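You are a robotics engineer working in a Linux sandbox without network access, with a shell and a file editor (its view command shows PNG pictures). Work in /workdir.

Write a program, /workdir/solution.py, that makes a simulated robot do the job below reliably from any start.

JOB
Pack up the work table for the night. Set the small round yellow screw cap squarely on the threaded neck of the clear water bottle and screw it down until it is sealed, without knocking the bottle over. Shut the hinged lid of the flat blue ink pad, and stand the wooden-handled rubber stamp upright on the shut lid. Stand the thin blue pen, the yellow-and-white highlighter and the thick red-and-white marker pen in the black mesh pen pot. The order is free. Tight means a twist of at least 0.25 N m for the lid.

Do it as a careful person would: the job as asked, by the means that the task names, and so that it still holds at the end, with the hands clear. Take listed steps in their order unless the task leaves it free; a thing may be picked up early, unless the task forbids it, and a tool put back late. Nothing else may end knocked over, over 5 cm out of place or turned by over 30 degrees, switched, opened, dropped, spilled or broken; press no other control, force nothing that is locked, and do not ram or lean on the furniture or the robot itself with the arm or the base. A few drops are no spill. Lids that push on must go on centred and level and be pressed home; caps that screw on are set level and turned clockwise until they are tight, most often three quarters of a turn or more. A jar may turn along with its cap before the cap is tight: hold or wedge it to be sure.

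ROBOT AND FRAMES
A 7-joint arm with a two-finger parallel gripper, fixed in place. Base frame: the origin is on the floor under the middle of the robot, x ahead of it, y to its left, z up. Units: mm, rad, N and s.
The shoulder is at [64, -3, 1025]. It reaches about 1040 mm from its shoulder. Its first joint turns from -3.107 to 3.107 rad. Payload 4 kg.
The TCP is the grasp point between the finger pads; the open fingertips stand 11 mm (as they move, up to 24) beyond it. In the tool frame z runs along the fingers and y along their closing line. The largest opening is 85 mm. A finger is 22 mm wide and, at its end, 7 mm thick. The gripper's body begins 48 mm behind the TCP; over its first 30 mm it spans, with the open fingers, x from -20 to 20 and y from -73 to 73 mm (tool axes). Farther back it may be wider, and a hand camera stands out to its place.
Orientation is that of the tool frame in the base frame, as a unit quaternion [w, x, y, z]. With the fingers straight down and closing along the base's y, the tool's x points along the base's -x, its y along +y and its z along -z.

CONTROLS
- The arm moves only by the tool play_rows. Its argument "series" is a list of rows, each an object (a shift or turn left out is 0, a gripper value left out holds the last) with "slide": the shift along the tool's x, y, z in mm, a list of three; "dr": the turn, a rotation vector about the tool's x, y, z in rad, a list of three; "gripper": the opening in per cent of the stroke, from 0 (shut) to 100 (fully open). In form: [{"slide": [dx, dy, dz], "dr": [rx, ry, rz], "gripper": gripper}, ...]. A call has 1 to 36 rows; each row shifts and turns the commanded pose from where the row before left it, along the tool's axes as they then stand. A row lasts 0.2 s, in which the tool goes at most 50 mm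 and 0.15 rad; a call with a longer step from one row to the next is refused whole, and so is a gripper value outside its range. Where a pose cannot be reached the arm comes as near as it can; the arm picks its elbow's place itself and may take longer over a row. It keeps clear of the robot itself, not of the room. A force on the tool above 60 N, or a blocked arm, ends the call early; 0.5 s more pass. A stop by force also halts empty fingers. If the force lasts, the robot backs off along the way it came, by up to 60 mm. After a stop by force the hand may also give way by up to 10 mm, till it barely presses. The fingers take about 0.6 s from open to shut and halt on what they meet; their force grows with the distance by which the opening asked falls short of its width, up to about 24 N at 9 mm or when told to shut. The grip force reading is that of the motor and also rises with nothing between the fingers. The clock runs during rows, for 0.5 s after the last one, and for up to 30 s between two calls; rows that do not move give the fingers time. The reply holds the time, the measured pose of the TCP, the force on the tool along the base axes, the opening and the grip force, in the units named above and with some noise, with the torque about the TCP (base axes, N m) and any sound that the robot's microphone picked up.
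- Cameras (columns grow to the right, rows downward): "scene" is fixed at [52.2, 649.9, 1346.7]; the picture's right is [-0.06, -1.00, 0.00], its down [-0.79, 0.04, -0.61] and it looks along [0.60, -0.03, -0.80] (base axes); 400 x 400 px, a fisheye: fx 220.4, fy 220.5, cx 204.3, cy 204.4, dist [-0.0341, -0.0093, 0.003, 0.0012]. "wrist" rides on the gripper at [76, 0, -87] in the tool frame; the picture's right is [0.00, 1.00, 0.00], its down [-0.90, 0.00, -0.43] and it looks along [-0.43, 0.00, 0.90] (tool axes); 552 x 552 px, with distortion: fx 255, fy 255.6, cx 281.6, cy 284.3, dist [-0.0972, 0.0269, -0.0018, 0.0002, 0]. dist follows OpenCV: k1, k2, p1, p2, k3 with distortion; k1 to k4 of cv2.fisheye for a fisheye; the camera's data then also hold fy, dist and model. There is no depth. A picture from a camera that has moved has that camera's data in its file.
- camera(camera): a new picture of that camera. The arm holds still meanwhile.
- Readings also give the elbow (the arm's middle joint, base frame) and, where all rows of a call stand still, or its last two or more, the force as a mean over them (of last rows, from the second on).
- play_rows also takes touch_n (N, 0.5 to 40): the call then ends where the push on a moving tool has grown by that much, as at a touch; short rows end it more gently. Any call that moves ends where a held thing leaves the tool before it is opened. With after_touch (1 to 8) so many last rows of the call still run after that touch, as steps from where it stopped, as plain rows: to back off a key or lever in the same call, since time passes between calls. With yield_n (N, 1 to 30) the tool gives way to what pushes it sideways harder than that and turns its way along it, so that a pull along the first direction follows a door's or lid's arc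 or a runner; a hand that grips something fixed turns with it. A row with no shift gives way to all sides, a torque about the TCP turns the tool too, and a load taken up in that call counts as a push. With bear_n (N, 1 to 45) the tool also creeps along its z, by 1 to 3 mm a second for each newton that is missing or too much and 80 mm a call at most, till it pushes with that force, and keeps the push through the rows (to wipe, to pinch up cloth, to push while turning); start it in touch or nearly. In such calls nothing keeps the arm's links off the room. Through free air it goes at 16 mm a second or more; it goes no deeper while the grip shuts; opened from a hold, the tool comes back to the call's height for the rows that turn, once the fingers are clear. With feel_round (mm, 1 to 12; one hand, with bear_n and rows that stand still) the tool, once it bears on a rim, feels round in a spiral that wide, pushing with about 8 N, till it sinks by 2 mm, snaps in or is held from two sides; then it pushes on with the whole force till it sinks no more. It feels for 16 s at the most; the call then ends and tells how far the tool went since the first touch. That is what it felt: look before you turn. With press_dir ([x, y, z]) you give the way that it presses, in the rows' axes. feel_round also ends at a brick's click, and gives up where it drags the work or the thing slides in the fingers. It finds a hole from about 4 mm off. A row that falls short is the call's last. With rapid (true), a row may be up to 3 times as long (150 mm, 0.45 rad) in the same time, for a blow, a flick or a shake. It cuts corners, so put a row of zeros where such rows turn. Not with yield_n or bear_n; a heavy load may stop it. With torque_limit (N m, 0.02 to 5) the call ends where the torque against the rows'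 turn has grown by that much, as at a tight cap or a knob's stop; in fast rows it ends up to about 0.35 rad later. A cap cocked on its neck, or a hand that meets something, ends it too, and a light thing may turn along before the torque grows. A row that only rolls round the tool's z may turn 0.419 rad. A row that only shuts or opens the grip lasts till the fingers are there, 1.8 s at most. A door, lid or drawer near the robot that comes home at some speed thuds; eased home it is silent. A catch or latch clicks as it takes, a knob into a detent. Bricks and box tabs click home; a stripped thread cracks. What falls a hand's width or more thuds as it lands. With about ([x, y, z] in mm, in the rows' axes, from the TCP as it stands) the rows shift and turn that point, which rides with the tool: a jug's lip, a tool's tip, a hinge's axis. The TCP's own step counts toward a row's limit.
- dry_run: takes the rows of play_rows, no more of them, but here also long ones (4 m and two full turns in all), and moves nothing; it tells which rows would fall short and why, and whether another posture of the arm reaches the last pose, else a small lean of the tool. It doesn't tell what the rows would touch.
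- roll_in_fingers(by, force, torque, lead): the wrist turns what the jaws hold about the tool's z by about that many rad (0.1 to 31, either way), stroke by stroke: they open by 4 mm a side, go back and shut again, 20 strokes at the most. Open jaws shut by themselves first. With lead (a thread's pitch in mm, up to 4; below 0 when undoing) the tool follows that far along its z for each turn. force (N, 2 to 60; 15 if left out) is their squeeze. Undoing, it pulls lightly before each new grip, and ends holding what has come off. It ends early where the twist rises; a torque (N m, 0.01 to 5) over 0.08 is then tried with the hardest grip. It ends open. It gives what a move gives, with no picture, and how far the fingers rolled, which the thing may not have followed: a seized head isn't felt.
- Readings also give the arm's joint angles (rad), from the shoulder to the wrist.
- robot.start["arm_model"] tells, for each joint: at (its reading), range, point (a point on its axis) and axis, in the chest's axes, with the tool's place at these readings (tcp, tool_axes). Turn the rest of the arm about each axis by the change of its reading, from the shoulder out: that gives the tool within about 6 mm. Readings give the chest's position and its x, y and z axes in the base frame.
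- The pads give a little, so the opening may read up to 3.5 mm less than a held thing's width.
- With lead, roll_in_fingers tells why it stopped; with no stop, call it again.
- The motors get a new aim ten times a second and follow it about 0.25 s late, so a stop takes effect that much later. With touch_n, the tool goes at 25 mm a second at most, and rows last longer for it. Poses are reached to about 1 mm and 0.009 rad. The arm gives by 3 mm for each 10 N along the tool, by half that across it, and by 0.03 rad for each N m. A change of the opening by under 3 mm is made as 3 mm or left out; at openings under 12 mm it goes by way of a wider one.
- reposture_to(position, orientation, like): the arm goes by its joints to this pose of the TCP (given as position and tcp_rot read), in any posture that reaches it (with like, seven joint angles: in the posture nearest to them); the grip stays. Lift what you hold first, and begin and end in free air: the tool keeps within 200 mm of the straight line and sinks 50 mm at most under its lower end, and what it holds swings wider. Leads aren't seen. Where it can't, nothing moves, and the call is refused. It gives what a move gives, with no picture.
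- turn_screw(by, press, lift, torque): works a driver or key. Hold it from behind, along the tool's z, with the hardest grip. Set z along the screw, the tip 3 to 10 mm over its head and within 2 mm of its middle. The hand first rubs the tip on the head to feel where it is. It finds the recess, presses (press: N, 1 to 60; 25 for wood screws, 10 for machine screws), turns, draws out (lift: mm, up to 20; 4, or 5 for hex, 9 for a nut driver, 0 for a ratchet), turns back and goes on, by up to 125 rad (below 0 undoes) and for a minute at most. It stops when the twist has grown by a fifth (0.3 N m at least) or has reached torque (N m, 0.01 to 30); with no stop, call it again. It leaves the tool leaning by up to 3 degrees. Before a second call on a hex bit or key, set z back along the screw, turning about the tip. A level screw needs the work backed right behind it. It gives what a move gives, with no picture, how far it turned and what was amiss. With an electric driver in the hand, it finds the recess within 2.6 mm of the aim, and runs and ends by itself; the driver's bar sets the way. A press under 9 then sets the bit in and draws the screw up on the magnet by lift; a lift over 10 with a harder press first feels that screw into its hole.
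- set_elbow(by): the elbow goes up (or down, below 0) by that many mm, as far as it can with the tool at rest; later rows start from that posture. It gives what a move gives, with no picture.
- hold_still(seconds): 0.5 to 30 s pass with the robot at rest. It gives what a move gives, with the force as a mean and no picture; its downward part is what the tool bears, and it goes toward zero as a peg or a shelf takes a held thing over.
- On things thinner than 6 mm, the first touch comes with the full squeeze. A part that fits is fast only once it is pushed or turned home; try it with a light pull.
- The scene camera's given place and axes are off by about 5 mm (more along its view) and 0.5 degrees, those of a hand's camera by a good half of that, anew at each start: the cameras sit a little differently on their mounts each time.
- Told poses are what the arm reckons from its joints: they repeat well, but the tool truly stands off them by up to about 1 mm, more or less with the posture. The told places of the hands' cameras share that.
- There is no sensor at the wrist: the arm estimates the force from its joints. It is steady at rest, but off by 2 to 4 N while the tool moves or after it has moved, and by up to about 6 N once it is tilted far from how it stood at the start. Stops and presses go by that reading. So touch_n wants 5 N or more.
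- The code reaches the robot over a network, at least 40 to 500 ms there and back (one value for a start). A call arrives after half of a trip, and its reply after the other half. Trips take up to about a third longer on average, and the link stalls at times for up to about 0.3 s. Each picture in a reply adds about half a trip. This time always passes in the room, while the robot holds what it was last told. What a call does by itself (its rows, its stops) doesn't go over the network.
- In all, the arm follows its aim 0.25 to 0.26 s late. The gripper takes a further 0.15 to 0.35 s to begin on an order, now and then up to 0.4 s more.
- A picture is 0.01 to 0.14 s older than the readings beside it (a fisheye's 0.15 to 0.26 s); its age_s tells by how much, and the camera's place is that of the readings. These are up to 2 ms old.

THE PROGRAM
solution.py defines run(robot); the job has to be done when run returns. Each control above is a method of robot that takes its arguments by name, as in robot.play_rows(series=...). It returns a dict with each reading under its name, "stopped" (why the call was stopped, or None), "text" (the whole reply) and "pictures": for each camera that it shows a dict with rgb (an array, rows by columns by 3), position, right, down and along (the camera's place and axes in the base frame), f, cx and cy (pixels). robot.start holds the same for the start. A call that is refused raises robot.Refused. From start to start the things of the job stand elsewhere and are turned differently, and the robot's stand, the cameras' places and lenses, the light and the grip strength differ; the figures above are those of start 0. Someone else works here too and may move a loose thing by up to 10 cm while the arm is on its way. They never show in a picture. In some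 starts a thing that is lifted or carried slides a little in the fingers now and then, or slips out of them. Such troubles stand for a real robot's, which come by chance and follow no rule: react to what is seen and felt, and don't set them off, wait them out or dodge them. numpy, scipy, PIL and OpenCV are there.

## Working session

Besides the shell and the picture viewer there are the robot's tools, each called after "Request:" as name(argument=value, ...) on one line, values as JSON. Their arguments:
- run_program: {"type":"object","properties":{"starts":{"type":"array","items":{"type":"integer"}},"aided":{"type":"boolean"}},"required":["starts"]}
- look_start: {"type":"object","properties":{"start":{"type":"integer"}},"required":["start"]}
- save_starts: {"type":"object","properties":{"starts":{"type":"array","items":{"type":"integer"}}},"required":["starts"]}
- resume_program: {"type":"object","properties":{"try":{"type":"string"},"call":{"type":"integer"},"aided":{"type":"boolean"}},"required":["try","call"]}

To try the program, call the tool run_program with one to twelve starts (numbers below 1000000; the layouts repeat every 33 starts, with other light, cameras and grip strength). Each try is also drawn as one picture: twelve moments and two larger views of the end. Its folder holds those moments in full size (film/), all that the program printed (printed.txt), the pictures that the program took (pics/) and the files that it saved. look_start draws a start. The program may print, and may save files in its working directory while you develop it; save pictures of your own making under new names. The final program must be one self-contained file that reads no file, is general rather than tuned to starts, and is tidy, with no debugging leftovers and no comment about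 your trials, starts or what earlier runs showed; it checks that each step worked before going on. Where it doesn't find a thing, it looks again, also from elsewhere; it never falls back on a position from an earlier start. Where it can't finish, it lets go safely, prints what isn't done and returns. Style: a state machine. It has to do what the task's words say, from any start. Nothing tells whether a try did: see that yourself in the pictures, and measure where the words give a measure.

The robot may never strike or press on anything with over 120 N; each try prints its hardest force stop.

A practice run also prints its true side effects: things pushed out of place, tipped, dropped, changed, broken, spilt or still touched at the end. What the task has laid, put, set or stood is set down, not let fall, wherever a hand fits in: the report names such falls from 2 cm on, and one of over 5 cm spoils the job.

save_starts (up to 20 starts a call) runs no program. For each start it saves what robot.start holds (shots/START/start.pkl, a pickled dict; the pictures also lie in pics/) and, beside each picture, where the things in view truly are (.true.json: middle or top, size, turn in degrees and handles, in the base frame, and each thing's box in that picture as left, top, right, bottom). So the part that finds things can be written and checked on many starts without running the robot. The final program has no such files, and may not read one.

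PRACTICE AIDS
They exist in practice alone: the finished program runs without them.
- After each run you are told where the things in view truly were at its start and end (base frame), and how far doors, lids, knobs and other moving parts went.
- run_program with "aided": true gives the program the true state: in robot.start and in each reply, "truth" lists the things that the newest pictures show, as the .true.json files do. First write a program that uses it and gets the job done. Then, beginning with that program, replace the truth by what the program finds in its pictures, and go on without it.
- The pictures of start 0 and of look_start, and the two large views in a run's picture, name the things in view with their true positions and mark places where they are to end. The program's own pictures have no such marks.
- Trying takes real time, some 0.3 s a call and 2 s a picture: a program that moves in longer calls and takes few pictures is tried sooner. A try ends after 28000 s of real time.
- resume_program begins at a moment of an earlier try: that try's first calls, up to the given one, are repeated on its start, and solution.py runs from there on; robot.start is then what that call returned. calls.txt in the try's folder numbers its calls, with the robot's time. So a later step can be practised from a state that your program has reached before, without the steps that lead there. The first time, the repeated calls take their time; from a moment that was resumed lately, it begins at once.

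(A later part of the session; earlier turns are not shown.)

Request:
run_program(starts=[335,336,337,338,339,340,341,343,344,345,358,364])

```text
start 335: the program ran to its end; ended at 472 s after 264 calls; force stops 0; side effects: none; picture: runs/076_start335/film.png
truly, at the start (base frame, mm): water bottle middle [562.0, 220.0, 886.0], turned 162.0 degrees; ink pad lid middle [312.0, 444.0, 822.0], turned to 110.0 degrees (shut 0.0, open 180.0); rubber stamp middle [496.0, 520.0, 817.0], turned 13.0 degrees; ink pad middle [364.0, 432.0, 786.0], turned 77.0 degrees; pen middle [363.0, 211.0, 785.0], turned 77.0 degrees; pen pot middle [711.0, 316.0, 829.0], turned -37.0 degrees; highlighter middle [491.0, 3.0, 788.0], turned 0.0 degrees; marker pen middle [391.0, -51.0, 789.0], turned 0.0 degrees; marker pen cap middle [392.0, 1.0, 789.0], turned 0.0 degrees; highlighter cap middle [491.0, 50.0, 788.0], turned 0.0 degrees
truly, at the end (base frame, mm): water bottle middle [564.0, 219.0, 886.0], turned -6.0 degrees; ink pad lid middle [365.0, 433.0, 794.0], turned to -0.0 degrees (shut 0.0, open 180.0); rubber stamp middle [364.0, 433.0, 833.0], turned 74.0 degrees; pen middle [698.0, 331.0, 850.0], turned 75.0 degrees; pen pot middle [708.0, 314.0, 829.0], turned -36.0 degrees; highlighter middle [718.0, 298.0, 838.0], turned 59.0 degrees; marker pen middle [713.0, 334.0, 843.0], turned 58.0 degrees; marker pen cap middle [713.0, 334.0, 896.0], turned 58.0 degrees; highlighter cap middle [718.0, 298.0, 885.0], turned 59.0 degrees; poetry book cover middle [680.0, 516.0, 811.0], turned to -0.0 degrees (shut 0.0, open 180.0); book middle [680.0, 512.0, 795.0], turned -90.0 degrees; book label middle [832.0, 500.0, 780.0], turned -90.0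 degrees; sponge middle [875.0, 335.0, 796.0]; paste tub lid middle [915.0, 470.0, 826.0], turned -90.0 degrees; paste tub middle [915.0, 470.0, 804.0], turned -90.0 degrees; pencil middle [865.0, 160.0, 784.0], turned -81.0 degrees
truly, parts that move: ink pad lid turns from 0 (shut) to 180 (open) degrees: 110 at the start, -0 to 110 on the way, -0 at the end; spray bottle trigger turns from 0 (shut) to 20 (open) degrees: -0 at the start, -0 to -0 on the way, -0 at the end; poetry book cover turns from 0 (shut) to 180 (open) degrees: -0 at the start, -0 to -0 on the way, -0 at the end; desk fan vanes turns from 0 (shut) to 180 (open) degrees: -0 at the start, -0 to -0 on the way, -0 at the end; kitchen scale tare button slides from 0 (shut) to 2 (open) mm: -0 at the start, -0 to -0 on the way, -0 at the end; left table drawer slides from 0 (shut) to 330 (open) mm: 0 at the start, 0 to 0 on the way, 0 at the end; middle table drawer slides from 0 (shut) to 330 (open) mm: 0 at the start, 0 to 0 on the way, 0 at the end; desk fan speed dial turns from 0 (shut) to 120 (open) degrees: 0 at the start, 0 to 0 on the way, 0 at the end
The cap is tight: it holds a twist of 0.43 N m.

start 336: the program ran to its end; ended at 491 s after 259 calls; force stops 0; side effects: none; picture: runs/076_start336/film.png
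truly, at the start (base frame, mm): water bottle middle [461.0, 219.0, 886.0], turned 136.0 degrees; ink pad lid middle [403.0, 391.0, 822.0], turned to 110.0 degrees (shut 0.0, open 180.0); rubber stamp middle [747.0, 250.0, 817.0], turned 160.0 degrees; ink pad middle [457.0, 394.0, 786.0], turned 93.0 degrees; pen middle [518.0, 84.0, 785.0], turned 63.0 degrees; pen pot middle [764.0, 37.0, 829.0], turned -175.0 degrees; highlighter middle [590.0, -47.0, 788.0], turned 0.0 degrees; marker pen middle [491.0, -101.0, 789.0], turned 0.0 degrees; marker pen cap middle [492.0, -49.0, 789.0], turned 0.0 degrees
truly, at the end (base frame, mm): water bottle middle [465.0, 216.0, 886.0], turned -36.0 degrees; ink pad lid middle [459.0, 395.0, 794.0], turned to -0.0 degrees (shut 0.0, open 180.0); rubber stamp middle [457.0, 395.0, 833.0], turned -61.0 degrees; pen middle [770.0, 35.0, 842.0], turned 176.0 degrees; pen pot middle [764.0, 37.0, 829.0], turned -175.0 degrees; highlighter middle [768.0, 18.0, 838.0], turned 36.0 degrees; marker pen middle [774.0, 53.0, 843.0], turned 34.0 degrees; marker pen cap middle [774.0, 53.0, 896.0], turned 34.0 degrees; highlighter cap middle [768.0, 18.0, 885.0], turned 36.0 degrees; lid middle [465.0, 216.0, 990.0], turned -43.0 degrees; kitchen scale middle [780.0, -120.0, 789.0], turned -90.0 degrees; kitchen scale tare button middle [694.0, -175.0, 799.0], slid to -0.0 (shut 0.0, open 2.0); middle table drawer middle [598.0, 25.0, 657.0], slid to 0.0 (shut 0.0, open 330.0); pencil middle [965.0, 110.0, 784.0], turned -81.0 degrees; spray bottle middle [980.0, -50.0, 915.0], turned -70.0 degrees; sponge middle [975.0, 285.0, 796.0]
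truly, parts that move: ink pad lid turns from 0 (shut) to 180 (open) degrees: 110 at the start, -0 to 110 on the way, -0 at the end; left table drawer slides from 0 (shut) to 330 (open) mm: 0 at the start, 0 to 0 on the way, 0 at the end; poetry book cover turns from 0 (shut) to 180 (open) degrees: -0 at the start, -0 to -0 on the way, -0 at the end; middle table drawer slides from 0 (shut) to 330 (open) mm: 0 at the start, 0 to 0 on the way, 0 at the end; kitchen scale tare button slides from 0 (shut) to 2 (open) mm: -0 at the start, -0 to -0 on the way, -0 at the end; desk fan vanes turns from 0 (shut) to 180 (open) degrees: -0 at the start, -0 to -0 on the way, -0 at the end; desk fan speed dial turns from 0 (shut) to 120 (open) degrees: 0 at the start, 0 to 0 on the way, 0 at the end; spray bottle trigger turns from 0 (shut) to 20 (open) degrees: -0 at the start, -0 to -0 on the way, -0 at the end
The cap is tight: it holds a twist of 0.34 N m.

start 337: the program ran to its end; ended at 517 s after 267 calls; force stops 0; side effects: none; picture: runs/076_start337/film.png
truly, at the start (base frame, mm): water bottle middle [584.0, 95.0, 886.0], turned 90.0 degrees; ink pad lid middle [636.0, 223.0, 822.0], turned to 110.0 degrees (shut 0.0, open 180.0); rubber stamp middle [528.0, 349.0, 817.0], turned 105.0 degrees; ink pad middle [582.0, 221.0, 786.0], turned -87.0 degrees; pen middle [388.0, 180.0, 785.0], turned -109.0 degrees; pen pot middle [727.0, 54.0, 829.0], turned 164.0 degrees; highlighter middle [490.0, -97.0, 788.0], turned 0.0 degrees; marker pen middle [391.0, -151.0, 789.0], turned 0.0 degrees
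truly, at the end (base frame, mm): water bottle middle [586.0, 96.0, 886.0], turned -80.0 degrees; ink pad lid middle [582.0, 221.0, 794.0], turned to -0.0 degrees (shut 0.0, open 180.0); rubber stamp middle [582.0, 221.0, 833.0], turned 164.0 degrees; ink pad middle [582.0, 221.0, 786.0], turned -87.0 degrees; pen middle [729.0, 48.0, 843.0], turned -5.0 degrees; pen pot middle [723.0, 55.0, 829.0], turned 162.0 degrees; highlighter middle [740.0, 65.0, 850.0], turned 81.0 degrees; marker pen middle [726.0, 74.0, 844.0], turned 56.0 degrees; marker pen cap middle [724.0, 76.0, 896.0], turned 56.0 degrees; lid middle [586.0, 96.0, 990.0], turned -160.0 degrees; highlighter cap middle [737.0, 49.0, 806.0], turned 81.0 degrees; spray bottle trigger middle [867.0, -66.0, 1005.0], turned to -0.0 degrees (shut 0.0, open 20.0); kitchen scale middle [680.0, -170.0, 789.0], turned -90.0 degrees; spray bottle middle [880.0, -100.0, 915.0], turned -70.0 degrees; pencil middle [865.0, 60.0, 784.0], turned -81.0 degrees; index card middle [705.0, -345.0, 780.0], turned -93.0 degrees
truly, parts that move: ink pad lid turns from 0 (shut) to 180 (open) degrees: 110 at the start, -0 to 110 on the way, -0 at the end; poetry book cover turns from 0 (shut) to 180 (open) degrees: -0 at the start, -0 to -0 on the way, -0 at the end; spray bottle trigger turns from 0 (shut) to 20 (open) degrees: -0 at the start, -0 to -0 on the way, -0 at the end; kitchen scale tare button slides from 0 (shut) to 2 (open) mm: -0 at the start, -0 to -0 on the way, -0 at the end; desk fan vanes turns from 0 (shut) to 180 (open) degrees: -0 at the start, -0 to -0 on the way, -0 at the end; desk fan speed dial turns from 0 (shut) to 120 (open) degrees: 0 at the start, 0 to 0 on the way, 0 at the end
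The cap is tight: it holds a twist of 0.38 N m.

start 338: the program ran to its end; ended at 559 s after 268 calls; force stops 0; side effects: none; picture: runs/076_start338/film.png
truly, at the start (base frame, mm): water bottle middle [611.0, -13.0, 886.0], turned 116.0 degrees; ink pad lid middle [486.0, 357.0, 822.0], turned to 110.0 degrees (shut 0.0, open 180.0); rubber stamp middle [812.0, 74.0, 817.0], turned -73.0 degrees; ink pad middle [539.0, 349.0, 786.0], turned 81.0 degrees; pen middle [445.0, 82.0, 785.0], turned -114.0 degrees; pen pot middle [655.0, 154.0, 829.0], turned -37.0 degrees; highlighter middle [540.0, -97.0, 788.0], turned 0.0 degrees; marker pen middle [441.0, -151.0, 789.0], turned 0.0 degrees; marker pen cap middle [442.0, -99.0, 789.0], turned 0.0 degrees; highlighter cap middle [541.0, -50.0, 788.0], turned 0.0 degrees
truly, at the end (base frame, mm): water bottle middle [608.0, -9.0, 886.0], turned -54.0 degrees; ink pad lid middle [539.0, 349.0, 794.0], turned to -0.0 degrees (shut 0.0, open 180.0); rubber stamp middle [539.0, 350.0, 833.0], turned -12.0 degrees; ink pad middle [539.0, 349.0, 786.0], turned 81.0 degrees; pen middle [653.0, 168.0, 844.0], turned -11.0 degrees; pen pot middle [655.0, 154.0, 829.0], turned -37.0 degrees; highlighter middle [637.0, 155.0, 851.0], turned -18.0 degrees; marker pen middle [673.0, 149.0, 843.0], turned -44.0 degrees; marker pen cap middle [673.0, 149.0, 896.0], turned -44.0 degrees; highlighter cap middle [637.0, 155.0, 804.0], turned -18.0 degrees; poetry book cover middle [730.0, 416.0, 811.0], turned to -0.0 degrees (shut 0.0, open 180.0); book middle [730.0, 412.0, 795.0], turned -90.0 degrees; middle table drawer middle [548.0, -25.0, 657.0], slid to 0.0 (shut 0.0, open 330.0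); sponge middle [925.0, 235.0, 796.0]; pencil middle [915.0, 60.0, 784.0], turned -81.0 degrees; left table drawer middle [548.0, 495.0, 657.0], slid to 0.0 (shut 0.0, open 330.0)
truly, parts that move: ink pad lid turns from 0 (shut) to 180 (open) degrees: 110 at the start, -0 to 110 on the way, -0 at the end; poetry book cover turns from 0 (shut) to 180 (open) degrees: -0 at the start, -0 to -0 on the way, -0 at the end; spray bottle trigger turns from 0 (shut) to 20 (open) degrees: -0 at the start, -0 to -0 on the way, -0 at the end; left table drawer slides from 0 (shut) to 330 (open) mm: 0 at the start, 0 to 0 on the way, 0 at the end; middle table drawer slides from 0 (shut) to 330 (open) mm: 0 at the start, 0 to 0 on the way, 0 at the end; desk fan vanes turns from 0 (shut) to 180 (open) degrees: -0 at the start, -0 to -0 on the way, -0 at the end; desk fan speed dial turns from 0 (shut) to 120 (open) degrees: 0 at the start, 0 to 0 on the way, 0 at the end; kitchen scale tare button slides from 0 (shut) to 2 (open) mm: -0 at the start, -0 to -0 on the way, -0 at the end
The cap is tight: it holds a twist of 0.52 N m.

start 339: the program ran to its end; ended at 591 s after 270 calls; force stops 0; side effects: none; picture: runs/076_start339/film.png
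truly, at the start (base frame, mm): water bottle middle [400.0, 33.0, 886.0], turned -43.0 degrees; ink pad lid middle [492.0, 519.0, 822.0], turned to 110.0 degrees (shut 0.0, open 180.0); rubber stamp middle [842.0, 92.0, 817.0], turned 125.0 degrees; ink pad middle [466.0, 566.0, 786.0], turned -151.0 degrees; pen middle [455.0, 221.0, 785.0], turned 97.0 degrees; pen pot middle [611.0, 142.0, 829.0], turned -23.0 degrees; highlighter middle [540.0, -47.0, 788.0], turned 0.0 degrees; marker pen middle [441.0, -101.0, 789.0], turned 0.0 degrees; marker pen cap middle [442.0, -49.0, 789.0], turned 0.0 degrees; highlighter cap middle [541.0, 0.0, 788.0], turned 0.0 degrees; kitchen scale tare button middle [644.0, -175.0, 799.0], slid to -0.0 (shut 0.0, open 2.0); kitchen scale middle [730.0, -120.0, 789.0], turned -90.0 degrees
truly, at the end (base frame, mm): water bottle middle [402.0, 31.0, 886.0], turned 148.0 degrees; ink pad lid middle [466.0, 567.0, 794.0], turned to -0.0 degrees (shut 0.0, open 180.0); rubber stamp middle [466.0, 568.0, 833.0], turned -155.0 degrees; ink pad middle [466.0, 567.0, 786.0], turned -151.0 degrees; pen middle [620.0, 144.0, 844.0], turned 132.0 degrees; pen pot middle [611.0, 142.0, 829.0], turned -23.0 degrees; highlighter middle [592.0, 146.0, 852.0], turned -37.0 degrees; marker pen middle [597.0, 130.0, 856.0], turned -16.0 degrees; marker pen cap middle [616.0, 130.0, 808.0], turned -16.0 degrees; highlighter cap middle [593.0, 142.0, 805.0], turned -37.0 degrees; lid middle [402.0, 31.0, 990.0], turned 159.0 degrees; kitchen scale middle [730.0, -120.0, 789.0], turned -90.0 degrees; middle table drawer middle [548.0, 25.0, 657.0], slid to 0.0 (shut 0.0, open 330.0); spray bottle middle [930.0, -50.0, 915.0], turned -70.0 degrees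; pencil middle [915.0, 110.0, 784.0], turned -81.0 degrees; index card middle [655.0, -300.0, 780.0], turned -85.0 degrees
truly, parts that move: ink pad lid turns from 0 (shut) to 180 (open) degrees: 110 at the start, 0 to 110 on the way, -0 at the end; kitchen scale tare button slides from 0 (shut) to 2 (open) mm: -0 at the start, -0 to -0 on the way, -0 at the end; poetry book cover turns from 0 (shut) to 180 (open) degrees: -0 at the start, -0 to -0 on the way, -0 at the end; spray bottle trigger turns from 0 (shut) to 20 (open) degrees: -0 at the start, -0 to -0 on the way, -0 at the end; desk fan vanes turns from 0 (shut) to 180 (open) degrees: -0 at the start, -0 to -0 on the way, -0 at the end; desk fan speed dial turns from 0 (shut) to 120 (open) degrees: 0 at the start, 0 to 0 on the way, 0 at the end; middle table drawer slides from 0 (shut) to 330 (open) mm: 0 at the start, 0 to 0 on the way, 0 at the end; right table drawer slides from 0 (shut) to 330 (open) mm: 0 at the start, 0 to 0 on the way, 0 at the end
The cap is tight: it holds a twist of 0.27 N m.

start 340: the program ran to its end; ended at 567 s after 282 calls; force stops 0; side effects: none; picture: runs/076_start340/film.png
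truly, at the start (base frame, mm): water bottle middle [624.0, 139.0, 886.0], turned -79.0 degrees; ink pad lid middle [467.0, 335.0, 822.0], turned to 110.0 degrees (shut 0.0, open 180.0); rubber stamp middle [462.0, 130.0, 817.0], turned 1.0 degrees; ink pad middle [514.0, 361.0, 786.0], turned 118.0 degrees; pen middle [396.0, 32.0, 785.0], turned 64.0 degrees; pen pot middle [767.0, 83.0, 829.0], turned -156.0 degrees; highlighter middle [540.0, -97.0, 788.0], turned 0.0 degrees; marker pen middle [441.0, -151.0, 789.0], turned 0.0 degrees; lid middle [510.0, 200.0, 786.0], turned -90.0 degrees
truly, at the end (base frame, mm): water bottle middle [621.0, 138.0, 886.0], turned 112.0 degrees; ink pad lid middle [514.0, 361.0, 794.0], turned to -0.0 degrees (shut 0.0, open 180.0); rubber stamp middle [513.0, 362.0, 833.0], turned 61.0 degrees; ink pad middle [514.0, 361.0, 786.0], turned 118.0 degrees; pen middle [763.0, 74.0, 844.0], turned 156.0 degrees; pen pot middle [771.0, 78.0, 829.0], turned -152.0 degrees; highlighter middle [768.0, 95.0, 849.0], turned 115.0 degrees; marker pen middle [786.0, 94.0, 844.0], turned 40.0 degrees; lid middle [621.0, 138.0, 990.0], turned 180.0 degrees; marker pen cap middle [790.0, 92.0, 896.0], turned 40.0 degrees; highlighter cap middle [758.0, 79.0, 806.0], turned 115.0 degrees; kitchen scale middle [730.0, -170.0, 789.0], turned -90.0 degrees; spray bottle middle [930.0, -100.0, 915.0], turned -70.0 degrees; kitchen scale tare button middle [644.0, -225.0, 799.0], slid to -0.0 (shut 0.0, open 2.0); pencil middle [915.0, 60.0, 784.0], turned -81.0 degrees; middle table drawer middle [548.0, -25.0, 657.0], slid to 0.0 (shut 0.0, open 330.0)
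truly, parts that move: ink pad lid turns from 0 (shut) to 180 (open) degrees: 110 at the start, -0 to 110 on the way, -0 at the end; poetry book cover turns from 0 (shut) to 180 (open) degrees: -0 at the start, -0 to -0 on the way, -0 at the end; spray bottle trigger turns from 0 (shut) to 20 (open) degrees: -0 at the start, -0 to -0 on the way, -0 at the end; left table drawer slides from 0 (shut) to 330 (open) mm: 0 at the start, 0 to 0 on the way, 0 at the end; middle table drawer slides from 0 (shut) to 330 (open) mm: 0 at the start, 0 to 0 on the way, 0 at the end; kitchen scale tare button slides from 0 (shut) to 2 (open) mm: -0 at the start, -0 to -0 on the way, -0 at the end; desk fan vanes turns from 0 (shut) to 180 (open) degrees: -0 at the start, -0 to -0 on the way, -0 at the end; desk fan speed dial turns from 0 (shut) to 120 (open) degrees: 0 at the start, 0 to 0 on the way, 0 at the end
The cap is tight: it holds a twist of 0.47 N m.

start 341: the program ran to its end; ended at 582 s after 313 calls; force stops 0; side effects: none; picture: runs/076_start341/film.png
truly, at the start (base frame, mm): water bottle middle [369.0, 214.0, 886.0], turned -175.0 degrees; ink pad lid middle [403.0, 588.0, 822.0], turned to 110.0 degrees (shut 0.0, open 180.0); rubber stamp middle [584.0, 118.0, 817.0], turned 40.0 degrees; ink pad middle [391.0, 536.0, 786.0], turned -13.0 degrees; pen middle [398.0, 11.0, 785.0], turned 84.0 degrees; pen pot middle [707.0, 164.0, 829.0], turned 141.0 degrees; highlighter middle [491.0, -97.0, 788.0], turned 0.0 degrees; marker pen middle [391.0, -151.0, 789.0], turned 0.0 degrees; lid middle [460.0, 200.0, 786.0], turned -90.0 degrees; highlighter cap middle [491.0, -50.0, 788.0], turned 0.0 degrees; marker pen cap middle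 [392.0, -98.0, 789.0], turned 0.0 degrees
truly, at the end (base frame, mm): water bottle middle [373.0, 213.0, 886.0], turned 13.0 degrees; ink pad lid middle [391.0, 536.0, 794.0], turned to -0.0 degrees (shut 0.0, open 180.0); rubber stamp middle [388.0, 534.0, 833.0], turned -60.0 degrees; pen middle [713.0, 164.0, 842.0], turned -164.0 degrees; pen pot middle [707.0, 164.0, 829.0], turned 141.0 degrees; highlighter middle [717.0, 148.0, 838.0], turned 37.0 degrees; marker pen middle [718.0, 182.0, 843.0], turned 38.0 degrees; highlighter cap middle [717.0, 148.0, 885.0], turned 37.0 degrees; marker pen cap middle [718.0, 182.0, 896.0], turned 38.0 degrees; lid middle [373.0, 213.0, 990.0], turned -102.0 degrees; spray bottle trigger middle [867.0, -66.0, 1005.0], turned to -0.0 degrees (shut 0.0, open 20.0); pencil middle [865.0, 60.0, 784.0], turned -81.0 degrees; kitchen scale middle [680.0, -170.0, 789.0], turned -90.0 degrees; spray bottle middle [880.0, -100.0, 915.0], turned -70.0 degrees; sponge middle [875.0, 235.0, 796.0]; middle table drawer middle [498.0, -25.0, 657.0], slid to 0.0 (shut 0.0, open 330.0)
truly, parts that move: ink pad lid turns from 0 (shut) to 180 (open) degrees: 110 at the start, -0 to 110 on the way, -0 at the end; poetry book cover turns from 0 (shut) to 180 (open) degrees: -0 at the start, -0 to -0 on the way, -0 at the end; spray bottle trigger turns from 0 (shut) to 20 (open) degrees: -0 at the start, -0 to -0 on the way, -0 at the end; middle table drawer slides from 0 (shut) to 330 (open) mm: 0 at the start, 0 to 0 on the way, 0 at the end; kitchen scale tare button slides from 0 (shut) to 2 (open) mm: -0 at the start, -0 to -0 on the way, -0 at the end; desk fan vanes turns from 0 (shut) to 180 (open) degrees: -0 at the start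, -0 to -0 on the way, -0 at the end; desk fan speed dial turns from 0 (shut) to 120 (open) degrees: 0 at the start, 0 to 0 on the way, 0 at the end; left table drawer slides from 0 (shut) to 330 (open) mm: 0 at the start, 0 to 0 on the way, 0 at the end
Trouble with standing the stamp on the pad: it slipped out of the fingers.
Trouble with standing the stamp on the pad: the fingers did not close on it squarely.
The cap is tight: it holds a twist of 0.33 N m.

start 343: the program ran to its end; ended at 555 s after 279 calls; force stops 0; side effects: none; picture: runs/076_start343/film.png
truly, at the start (base frame, mm): water bottle middle [362.0, 40.0, 886.0], turned -81.0 degrees; ink pad lid middle [462.0, 501.0, 822.0], turned to 110.0 degrees (shut 0.0, open 180.0); rubber stamp middle [425.0, 321.0, 817.0], turned 99.0 degrees; ink pad middle [439.0, 453.0, 786.0], turned -26.0 degrees; pen middle [482.0, -159.0, 785.0], turned 148.0 degrees; pen pot middle [604.0, 106.0, 829.0], turned 54.0 degrees; highlighter middle [491.0, -47.0, 788.0], turned 0.0 degrees; marker pen middle [391.0, -101.0, 789.0], turned 0.0 degrees; marker pen cap middle [392.0, -48.0, 789.0], turned 0.0 degrees; highlighter cap middle [491.0, 0.0, 788.0], turned 0.0 degrees; kitchen scale tare button middle [594.0, -175.0, 799.0], slid to -0.0 (shut 0.0, open 2.0); kitchen scale middle [680.0, -120.0, 789.0], turned -90.0 degrees; index card middle [605.0, -300.0, 780.0], turned -85.0 degrees; lid middle [460.0, 250.0, 786.0], turned -90.0 degrees
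truly, at the end (base frame, mm): water bottle middle [358.0, 42.0, 886.0], turned 110.0 degrees; ink pad lid middle [440.0, 454.0, 794.0], turned to -0.0 degrees (shut 0.0, open 180.0); rubber stamp middle [439.0, 454.0, 833.0], turned 78.0 degrees; ink pad middle [440.0, 454.0, 786.0], turned -26.0 degrees; pen middle [610.0, 102.0, 842.0], turned 113.0 degrees; pen pot middle [604.0, 106.0, 829.0], turned 54.0 degrees; highlighter middle [586.0, 111.0, 852.0], turned -15.0 degrees; marker pen middle [589.0, 96.0, 856.0], turned -15.0 degrees; lid middle [358.0, 42.0, 990.0], turned -40.0 degrees; highlighter cap middle [587.0, 108.0, 805.0], turned -15.0 degrees; marker pen cap middle [610.0, 95.0, 808.0], turned -15.0 degrees; kitchen scale middle [680.0, -120.0, 789.0], turned -90.0 degrees; middle table drawer middle [498.0, 25.0, 657.0], slid to 0.0 (shut 0.0, open 330.0); spray bottle middle [880.0, -50.0, 915.0], turned -70.0 degrees; index card middle [605.0, -300.0, 780.0], turned -85.0 degrees; pencil middle [865.0, 110.0, 784.0], turned -81.0 degrees
truly, parts that move: ink pad lid turns from 0 (shut) to 180 (open) degrees: 110 at the start, -0 to 110 on the way, -0 at the end; kitchen scale tare button slides from 0 (shut) to 2 (open) mm: -0 at the start, -0 to -0 on the way, -0 at the end; poetry book cover turns from 0 (shut) to 180 (open) degrees: -0 at the start, -0 to -0 on the way, -0 at the end; desk fan vanes turns from 0 (shut) to 180 (open) degrees: -0 at the start, -0 to -0 on the way, -0 at the end; spray bottle trigger turns from 0 (shut) to 20 (open) degrees: -0 at the start, -0 to -0 on the way, -0 at the end; left table drawer slides from 0 (shut) to 330 (open) mm: 0 at the start, 0 to 0 on the way, 0 at the end; middle table drawer slides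 from 0 (shut) to 330 (open) mm: 0 at the start, 0 to 0 on the way, 0 at the end; right table drawer slides from 0 (shut) to 330 (open) mm: 0 at the start, 0 to 0 on the way, 0 at the end
The cap is tight: it holds a twist of 0.49 N m.

start 344: the program ran to its end; ended at 493 s after 257 calls; force stops 0; side effects: none; picture: runs/076_start344/film.png
truly, at the start (base frame, mm): water bottle middle [336.0, 109.0, 886.0], turned 154.0 degrees; ink pad lid middle [466.0, 460.0, 822.0], turned to 110.0 degrees (shut 0.0, open 180.0); rubber stamp middle [391.0, 259.0, 817.0], turned 172.0 degrees; ink pad middle [476.0, 513.0, 786.0], turned 169.0 degrees; pen middle [328.0, -48.0, 785.0], turned 63.0 degrees; pen pot middle [718.0, 187.0, 829.0], turned 128.0 degrees; highlighter middle [490.0, -47.0, 788.0], turned 0.0 degrees; marker pen middle [391.0, -101.0, 789.0], turned 0.0 degrees; lid middle [460.0, 250.0, 786.0], turned -90.0 degrees
truly, at the end (base frame, mm): water bottle middle [337.0, 110.0, 886.0], turned -17.0 degrees; ink pad lid middle [478.0, 515.0, 794.0], turned to -0.0 degrees (shut 0.0, open 180.0); rubber stamp middle [478.0, 515.0, 833.0], turned -148.0 degrees; ink pad middle [478.0, 515.0, 786.0], turned 169.0 degrees; pen middle [710.0, 192.0, 843.0], turned 29.0 degrees; pen pot middle [718.0, 187.0, 829.0], turned 129.0 degrees; highlighter middle [715.0, 171.0, 837.0], turned -86.0 degrees; marker pen middle [734.0, 175.0, 859.0], turned -19.0 degrees; highlighter cap middle [725.0, 159.0, 882.0], turned -86.0 degrees; marker pen cap middle [734.0, 175.0, 806.0], turned -19.0 degrees; lid middle [337.0, 110.0, 990.0], turned -162.0 degrees; kitchen scale middle [680.0, -120.0, 789.0], turned -90.0 degrees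; pencil middle [865.0, 110.0, 784.0], turned -81.0 degrees; spray bottle middle [880.0, -50.0, 915.0], turned -70.0 degrees; kitchen scale tare button middle [594.0, -175.0, 799.0], slid to -0.0 (shut 0.0, open 2.0); sponge middle [875.0, 285.0, 796.0]
truly, parts that move: ink pad lid turns from 0 (shut) to 180 (open) degrees: 110 at the start, -0 to 110 on the way, -0 at the end; poetry book cover turns from 0 (shut) to 180 (open) degrees: -0 at the start, -0 to -0 on the way, -0 at the end; desk fan vanes turns from 0 (shut) to 180 (open) degrees: -0 at the start, -0 to -0 on the way, -0 at the end; spray bottle trigger turns from 0 (shut) to 20 (open) degrees: -0 at the start, -0 to -0 on the way, -0 at the end; kitchen scale tare button slides from 0 (shut) to 2 (open) mm: -0 at the start, -0 to -0 on the way, -0 at the end; history book cover turns from 0 (shut) to 180 (open) degrees: -0 at the start, -0 to -0 on the way, -0 at the end; desk fan speed dial turns from 0 (shut) to 120 (open) degrees: 0 at the start, 0 to 0 on the way, 0 at the end; middle table drawer slides from 0 (shut) to 330 (open) mm: 0 at the start, 0 to 0 on the way, 0 at the end
The cap is tight: it holds a twist of 0.40 N m.

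start 345: the program ran to its end; ended at 577 s after 300 calls; force stops 0; side effects: none; picture: runs/076_start345/film.png
truly, at the start (base frame, mm): water bottle middle [396.0, 113.0, 886.0], turned -18.0 degrees; ink pad lid middle [454.0, 489.0, 822.0], turned to 110.0 degrees (shut 0.0, open 180.0); rubber stamp middle [675.0, 339.0, 817.0], turned -135.0 degrees; ink pad middle [448.0, 542.0, 786.0], turned -173.0 degrees; pen middle [566.0, 122.0, 785.0], turned -104.0 degrees; pen pot middle [674.0, 72.0, 829.0], turned -148.0 degrees; highlighter middle [540.0, -47.0, 788.0], turned 0.0 degrees; marker pen middle [441.0, -101.0, 789.0], turned 0.0 degrees; marker pen cap middle [442.0, -49.0, 789.0], turned 0.0 degrees; highlighter cap middle [541.0, 0.0, 788.0], turned 0.0 degrees
truly, at the end (base frame, mm): water bottle middle [392.0, 113.0, 886.0], turned -53.0 degrees; ink pad lid middle [448.0, 543.0, 794.0], turned to -0.0 degrees (shut 0.0, open 180.0); rubber stamp middle [449.0, 545.0, 833.0], turned -55.0 degrees; ink pad middle [448.0, 543.0, 786.0], turned -173.0 degrees; pen middle [667.0, 78.0, 852.0], turned -141.0 degrees; pen pot middle [674.0, 72.0, 829.0], turned -148.0 degrees; highlighter middle [682.0, 55.0, 851.0], turned 82.0 degrees; marker pen middle [684.0, 94.0, 844.0], turned 57.0 degrees; marker pen cap middle [690.0, 97.0, 896.0], turned 57.0 degrees; highlighter cap middle [682.0, 55.0, 804.0], turned 82.0 degrees; lid middle [392.0, 113.0, 990.0], turned 94.0 degrees; kitchen scale middle [730.0, -120.0, 789.0], turned -90.0 degrees; middle table drawer middle [548.0, 25.0, 657.0], slid to 0.0 (shut 0.0, open 330.0); index card middle [655.0, -300.0, 780.0], turned -85.0 degrees; spray bottle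 middle [930.0, -50.0, 915.0], turned -70.0 degrees; index card middle [755.0, -295.0, 780.0], turned -93.0 degrees
truly, parts that move: ink pad lid turns from 0 (shut) to 180 (open) degrees: 110 at the start, -0 to 110 on the way, -0 at the end; kitchen scale tare button slides from 0 (shut) to 2 (open) mm: -0 at the start, -0 to -0 on the way, -0 at the end; poetry book cover turns from 0 (shut) to 180 (open) degrees: -0 at the start, -0 to -0 on the way, -0 at the end; spray bottle trigger turns from 0 (shut) to 20 (open) degrees: -0 at the start, -0 to -0 on the way, -0 at the end; left table drawer slides from 0 (shut) to 330 (open) mm: 0 at the start, 0 to 0 on the way, 0 at the end; middle table drawer slides from 0 (shut) to 330 (open) mm: 0 at the start, 0 to 0 on the way, 0 at the end; desk fan vanes turns from 0 (shut) to 180 (open) degrees: -0 at the start, -0 to -0 on the way, -0 at the end; desk fan speed dial turns from 0 (shut) to 120 (open) degrees: 0 at the start, 0 to 0 on the way, 0 at the end
The cap binds and takes the bottle along under the hardest press; twist at rest: 0.24 N m.

start 358: the program ran to its end; ended at 1536 s after 732 calls; force stops 0; side effects: stamp tipped; stamp on the floor; stamp was dropped, not set down; picture: runs/076_start358/film.png
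truly, at the start (base frame, mm): water bottle middle [420.0, 140.0, 886.0], turned 111.0 degrees; ink pad lid middle [391.0, 505.0, 822.0], turned to 110.1 degrees (shut 0.0, open 180.0); rubber stamp middle [500.0, 441.0, 817.0], turned -142.0 degrees; ink pad middle [338.0, 495.0, 786.0], turned -80.0 degrees; pen middle [532.0, 46.0, 785.0], turned 1.0 degrees; pen pot middle [702.0, 118.0, 829.0], turned 171.0 degrees; highlighter middle [490.0, -47.0, 788.0], turned 0.0 degrees; marker pen middle [391.0, -101.0, 789.0], turned 0.0 degrees; highlighter cap middle [491.0, 0.0, 788.0], turned 0.0 degrees; lid middle [460.0, 250.0, 786.0], turned -90.0 degrees; marker pen cap middle [392.0, -49.0, 789.0], turned 0.0 degrees
truly, at the end (base frame, mm): water bottle middle [418.0, 141.0, 886.0], turned -58.0 degrees; ink pad lid middle [338.0, 495.0, 794.0], turned to -0.0 degrees (shut 0.0, open 180.0); ink pad middle [338.0, 495.0, 786.0], turned -80.0 degrees; pen middle [698.0, 123.0, 843.0], turned 65.0 degrees; pen pot middle [701.0, 115.0, 829.0], turned 173.0 degrees; highlighter middle [715.0, 122.0, 849.0], turned -15.0 degrees; marker pen middle [718.0, 103.0, 859.0], turned -15.0 degrees; lid middle [418.0, 141.0, 990.0], turned -17.0 degrees; highlighter cap middle [696.0, 124.0, 806.0], turned -15.0 degrees; marker pen cap middle [718.0, 103.0, 806.0], turned -15.0 degrees; spray bottle trigger middle [867.0, -16.0, 1005.0], turned to -0.0 degrees (shut 0.0, open 20.0); pencil middle [865.0, 110.0, 784.0], turned -81.0 degrees; kitchen scale middle [680.0, -120.0, 789.0], turned -90.0 degrees; sponge middle [875.0, 285.0, 796.0]; poetry book cover middle [680.0, 466.0, 811.0], turned to -0.0 degrees (shut 0.0, open 180.0); book middle [680.0, 462.0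, 795.0], turned -90.0 degrees
truly, parts that move: ink pad lid turns from 0 (shut) to 180 (open) degrees: 110.1 at the start, -0 to 110.1 on the way, -0 at the end; poetry book cover turns from 0 (shut) to 180 (open) degrees: -0 at the start, -0 to -0 on the way, -0 at the end; spray bottle trigger turns from 0 (shut) to 20 (open) degrees: -0 at the start, -0 to -0 on the way, -0 at the end; desk fan vanes turns from 0 (shut) to 180 (open) degrees: -0 at the start, -0 to -0 on the way, -0 at the end; left table drawer slides from 0 (shut) to 330 (open) mm: 0 at the start, 0 to 0 on the way, 0 at the end; kitchen scale tare button slides from 0 (shut) to 2 (open) mm: -0 at the start, -0 to -0 on the way, -0 at the end; desk fan speed dial turns from 0 (shut) to 120 (open) degrees: 0 at the start, 0 to 0 on the way, 0 at the end; history book cover turns from 0 (shut) to 180 (open) degrees: -0 at the start, -0 to -0 on the way, -0 at the end
Trouble with standing the stamp on the pad: it slipped out of the fingers.
Trouble with standing the stamp on the pad: the stamp is not to be seen.
Trouble with standing the stamp on the pad: the stamp is not to be seen.
The cap is tight: it holds a twist of 0.38 N m.
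Trouble with standing the stamp on the pad: the stamp is not to be seen.
Trouble with standing the stamp on the pad: the stamp is not to be seen.
Trouble with standing the stamp on the pad: the stamp is not to be seen.
Trouble with standing the stamp on the pad: the stamp is not to be seen.
Trouble with standing the stamp on the pad: the stamp is not to be seen.
Trouble with standing the stamp on the pad: the stamp is not to be seen.
Trouble with standing the stamp on the pad: the arm has no free way there.
Trouble with standing the stamp on the pad: the stamp is not where it was seen.
Trouble with standing the stamp on the pad: the stamp is not to be seen.
Not done: standing the stamp on the pad.

start 364: the program ran to its end; ended at 590 s after 301 calls; force stops 0; side effects: none; picture: runs/076_start364/film.png
truly, at the start (base frame, mm): water bottle middle [455.0, 8.0, 886.0], turned 70.0 degrees; ink pad lid middle [545.0, 455.0, 822.0], turned to 110.0 degrees (shut 0.0, open 180.0); rubber stamp middle [691.0, 267.0, 817.0], turned -96.0 degrees; ink pad middle [496.0, 477.0, 786.0], turned -114.0 degrees; pen middle [582.0, 78.0, 785.0], turned 177.0 degrees; pen pot middle [757.0, 2.0, 829.0], turned 97.0 degrees; highlighter middle [590.0, -97.0, 788.0], turned 0.0 degrees; marker pen middle [491.0, -151.0, 789.0], turned 0.0 degrees; marker pen cap middle [492.0, -99.0, 789.0], turned 0.0 degrees; lid middle [560.0, 200.0, 786.0], turned -90.0 degrees; highlighter cap middle [591.0, -50.0, 788.0], turned 0.0 degrees
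truly, at the end (base frame, mm): water bottle middle [455.0, 6.0, 886.0], turned -100.0 degrees; ink pad lid middle [497.0, 478.0, 794.0], turned to -0.0 degrees (shut 0.0, open 180.0); rubber stamp middle [496.0, 477.0, 833.0], turned 43.0 degrees; pen middle [758.0, -23.0, 852.0], turned 152.0 degrees; pen pot middle [757.0, 2.0, 829.0], turned 97.0 degrees; highlighter middle [742.0, 12.0, 838.0], turned 15.0 degrees; marker pen middle [770.0, -14.0, 859.0], turned -38.0 degrees; highlighter cap middle [742.0, 12.0, 885.0], turned 15.0 degrees; marker pen cap middle [768.0, -16.0, 807.0], turned -38.0 degrees; lid middle [455.0, 6.0, 990.0], turned -102.0 degrees; spray bottle trigger middle [967.0, -66.0, 1005.0], turned to -0.0 degrees (shut 0.0, open 20.0); pencil middle [965.0, 60.0, 784.0], turned -81.0 degrees; kitchen scale middle [780.0, -170.0, 789.0], turned -90.0 degrees; middle table drawer middle [598.0, -25.0, 657.0], slid to 0.0 (shut 0.0, open 330.0); sponge middle [975.0, 235.0, 796.0]; spray bottle middle [980.0, -100.0, 915.0], turned -70.0 degrees
truly, parts that move: ink pad lid turns from 0 (shut) to 180 (open) degrees: 110 at the start, -0 to 110 on the way, -0 at the end; poetry book cover turns from 0 (shut) to 180 (open) degrees: -0 at the start, -0 to -0 on the way, -0 at the end; kitchen scale tare button slides from 0 (shut) to 2 (open) mm: -0 at the start, -0 to -0 on the way, -0 at the end; middle table drawer slides from 0 (shut) to 330 (open) mm: 0 at the start, 0 to 0 on the way, 0 at the end; right table drawer slides from 0 (shut) to 330 (open) mm: 0 at the start, 0 to 0 on the way, 0 at the end; spray bottle trigger turns from 0 (shut) to 20 (open) degrees: -0 at the start, -0 to -0 on the way, -0 at the end; desk fan vanes turns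 from 0 (shut) to 180 (open) degrees: -0 at the start, -0 to -0 on the way, -0 at the end; left table drawer slides from 0 (shut) to 330 (open) mm: 0 at the start, 0 to 0 on the way, 0 at the end
Trouble with standing the thin pen in the pot: the arm has no free way there.
Trouble with standing the thin pen in the pot: the arm has no free way there.
The cap is tight: it holds a twist of 0.35 N m.
```

```bash
cd /workdir && cat dev/mp.py; sed -n 28,62p runs/076_start358/calls.txt | tr '\n' ';'; ls runs/076_start358/pics | grep png | head -30 | tr '\n' ' '
```

```text
import sys,cv2,numpy as np,glob,json
run=sys.argv[1]; sc=float(sys.argv[2]); ims=[]
for n in sys.argv[3:]:
    f='runs/%s/pics/%03d_wrist'%(run,int(n)); im=cv2.imread(f+'.png'); cv2.putText(im,n,(5,25),0,0.9,(255,0,255),2); ims.append(cv2.resize(im,None,fx=sc,fy=sc,interpolation=cv2.INTER_AREA))
    j=json.load(open(f+'.json')); print(n,np.round(j['position']),np.round(j['along'],2))
c=min(len(ims),3 if len(ims) in(5,6,9) else 4)
while len(ims)%c: ims.append(np.zeros_like(ims[0]))
cv2.imwrite('pics/m.png',np.vstack([np.hstack(ims[i:i+c]) for i in range(0,len(ims),c)]))
28 77.7 s play_rows;29 81.3 s play_rows;30 83.4 s play_rows;31 85.2 s play_rows;32 87.4 s reposture_to;33 87.5 s camera;34 89.2 s play_rows;35 91.3 s reposture_to;36 91.4 s camera;37 92.9 s play_rows;38 93.0 s camera;39 94.6 s play_rows;40 96.2 s play_rows;41 97.0 s play_rows;42 98.9 s play_rows;43 99.0 s camera;44 100.2 s play_rows;45 101.4 s play_rows;46 106.1 s reposture_to;47 107.7 s hold_still;48 109.5 s reposture_to;49 109.5 s camera;50 113.0 s reposture_to;51 113.1 s camera;52 119.7 s reposture_to;53 119.7 s camera;54 122.9 s reposture_to;55 122.9 s camera;56 125.3 s reposture_to;57 125.4 s camera;58 131.8 s reposture_to;59 131.9 s camera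;60 137.3 s reposture_to;61 137.4 s camera;62 142.0 s reposture_to;000_scene.png 000_wrist.png 006_wrist.png 009_wrist.png 011_wrist.png 014_wrist.png 017_wrist.png 020_wrist.png 024_wrist.png 028_wrist.png 030_wrist.png 033_wrist.png 035_wrist.png 045_wrist.png 049_wrist.png 051_wrist.png 057_wrist.png 065_wrist.png 068_wrist.png 071_wrist.png 073_wrist.png 075_wrist.png 078_wrist.png 080_wrist.png 083_wrist.png 087_wrist.png 092_wrist.png 097_wrist.png 102_wrist.png 106_wrist.png 
```

View /workdir/runs/076_start358/film.png

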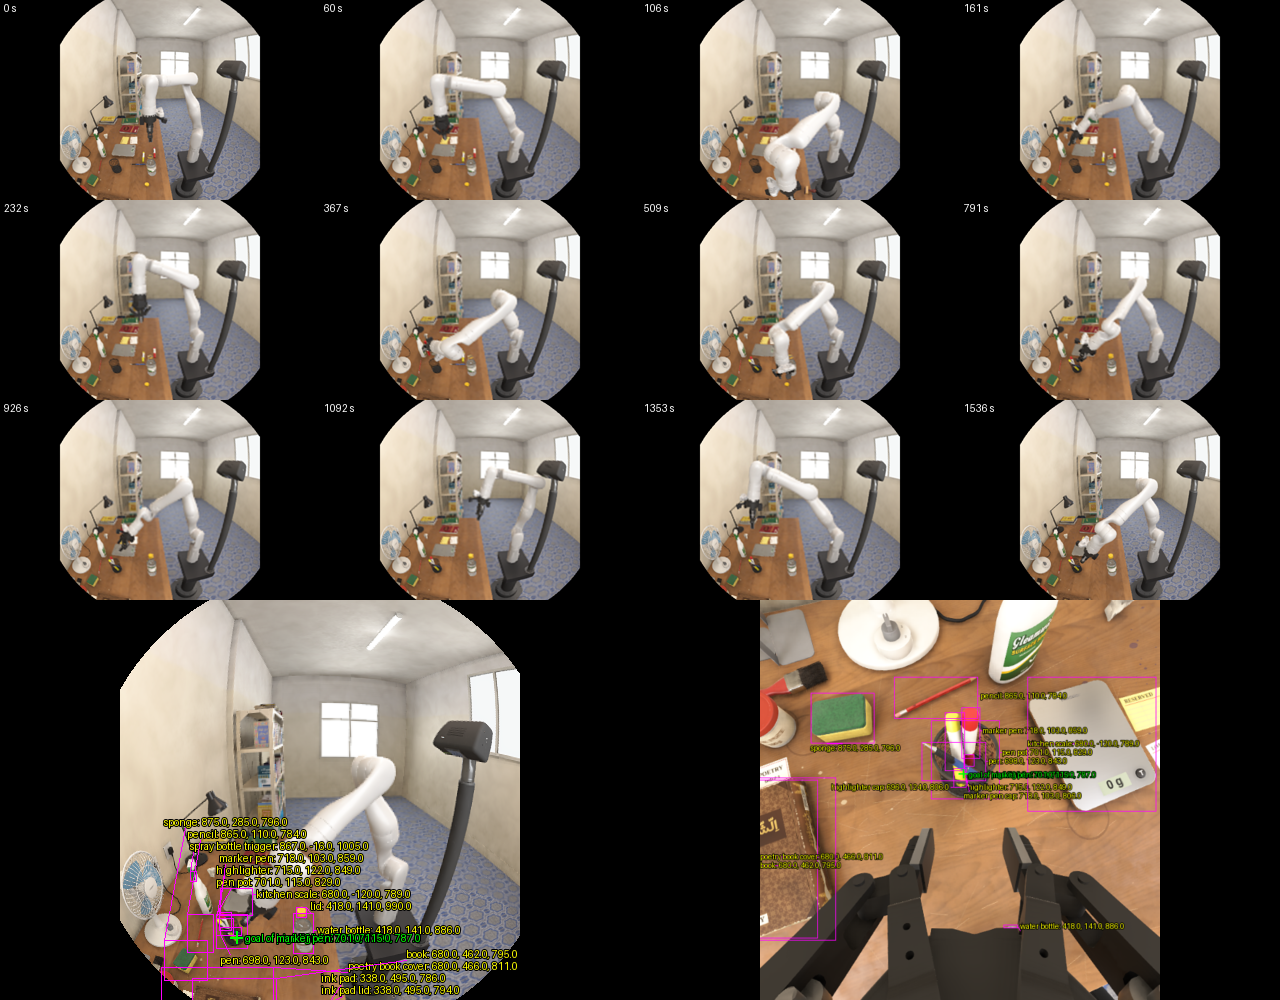

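```bash
cd /workdir && ls runs/076_start358/pics | grep png | sed -n 12,24p | tr '\n' ' '; python3 dev/mp.py 076_start358 0.6 45 49 51 57 65 68; cat dev/slides.py | head -30
```

```text
033_wrist.png 035_wrist.png 045_wrist.png 049_wrist.png 051_wrist.png 057_wrist.png 065_wrist.png 068_wrist.png 071_wrist.png 073_wrist.png 075_wrist.png 078_wrist.png 080_wrist.png 45 [ 328.  504. 1042.] [-0.19  0.16 -0.97]
49 [ 538.  376. 1048.] [-0.22  0.37 -0.9 ]
51 [537. 376. 965.] [-0.22  0.37 -0.9 ]
57 [537. 376. 937.] [-0.22  0.37 -0.9 ]
65 [ 413.  418. 1182.] [-0.23 -0.08 -0.97]
68 [ 268.  365. 1143.] [ 0.14  0.06 -0.99]
import glob,re,sys,numpy as np
rows=[]
for d in sorted(glob.glob('/workdir/runs/0[4-9]*_start*')):
    try: L=open(d+'/log.txt').read().split('\n')
    except: continue
    first=None
    for l in L:
        m=re.search(r'held (THIN_PEN|MARKER|HIGHLIGHTER) ([\d.]+) bias \[.*?\] change \[(.*?)\] px [\d.]+ true \[(.*?)\] v(\d+)',l)
        if not m: continue
        ch=np.array([float(a) for a in m[3].split(',')]); tr=np.array([float(a) for a in m[4].split(',')])
        if not ch.any(): first=tr; used=ch; k=0; continue
        k+=1
        if float(m[2])>0.55: used=ch
        if first is None: continue
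        true=used[:2]+(tr-first)[[0,2]]
        rows.append((d[14:],m[1],k,float(m[2]),*used,*true,int(m[5])))
print(len(rows))
for name in ('THIN_PEN','MARKER','HIGHLIGHTER'):
    R=[r for r in rows if r[1]==name and r[2]<=2]
    A=np.array([r[4:9] for r in R]); still=np.hypot(A[:,3],A[:,4])<2.5
    print(name,len(R),'still',still.sum(),'est mean',A[still,:3].mean(0).round(2),'sd',A[still,:3].std(0).round(2),'max',np.abs(A[still,:3]).max(0).round(2))
    for r,s in zip(R,still):
        if not s: print('   ',r[0],r[2],r[3],'est',np.round(r[4:7],2),'true',np.round(r[7:9],1),'v',r[9])
```

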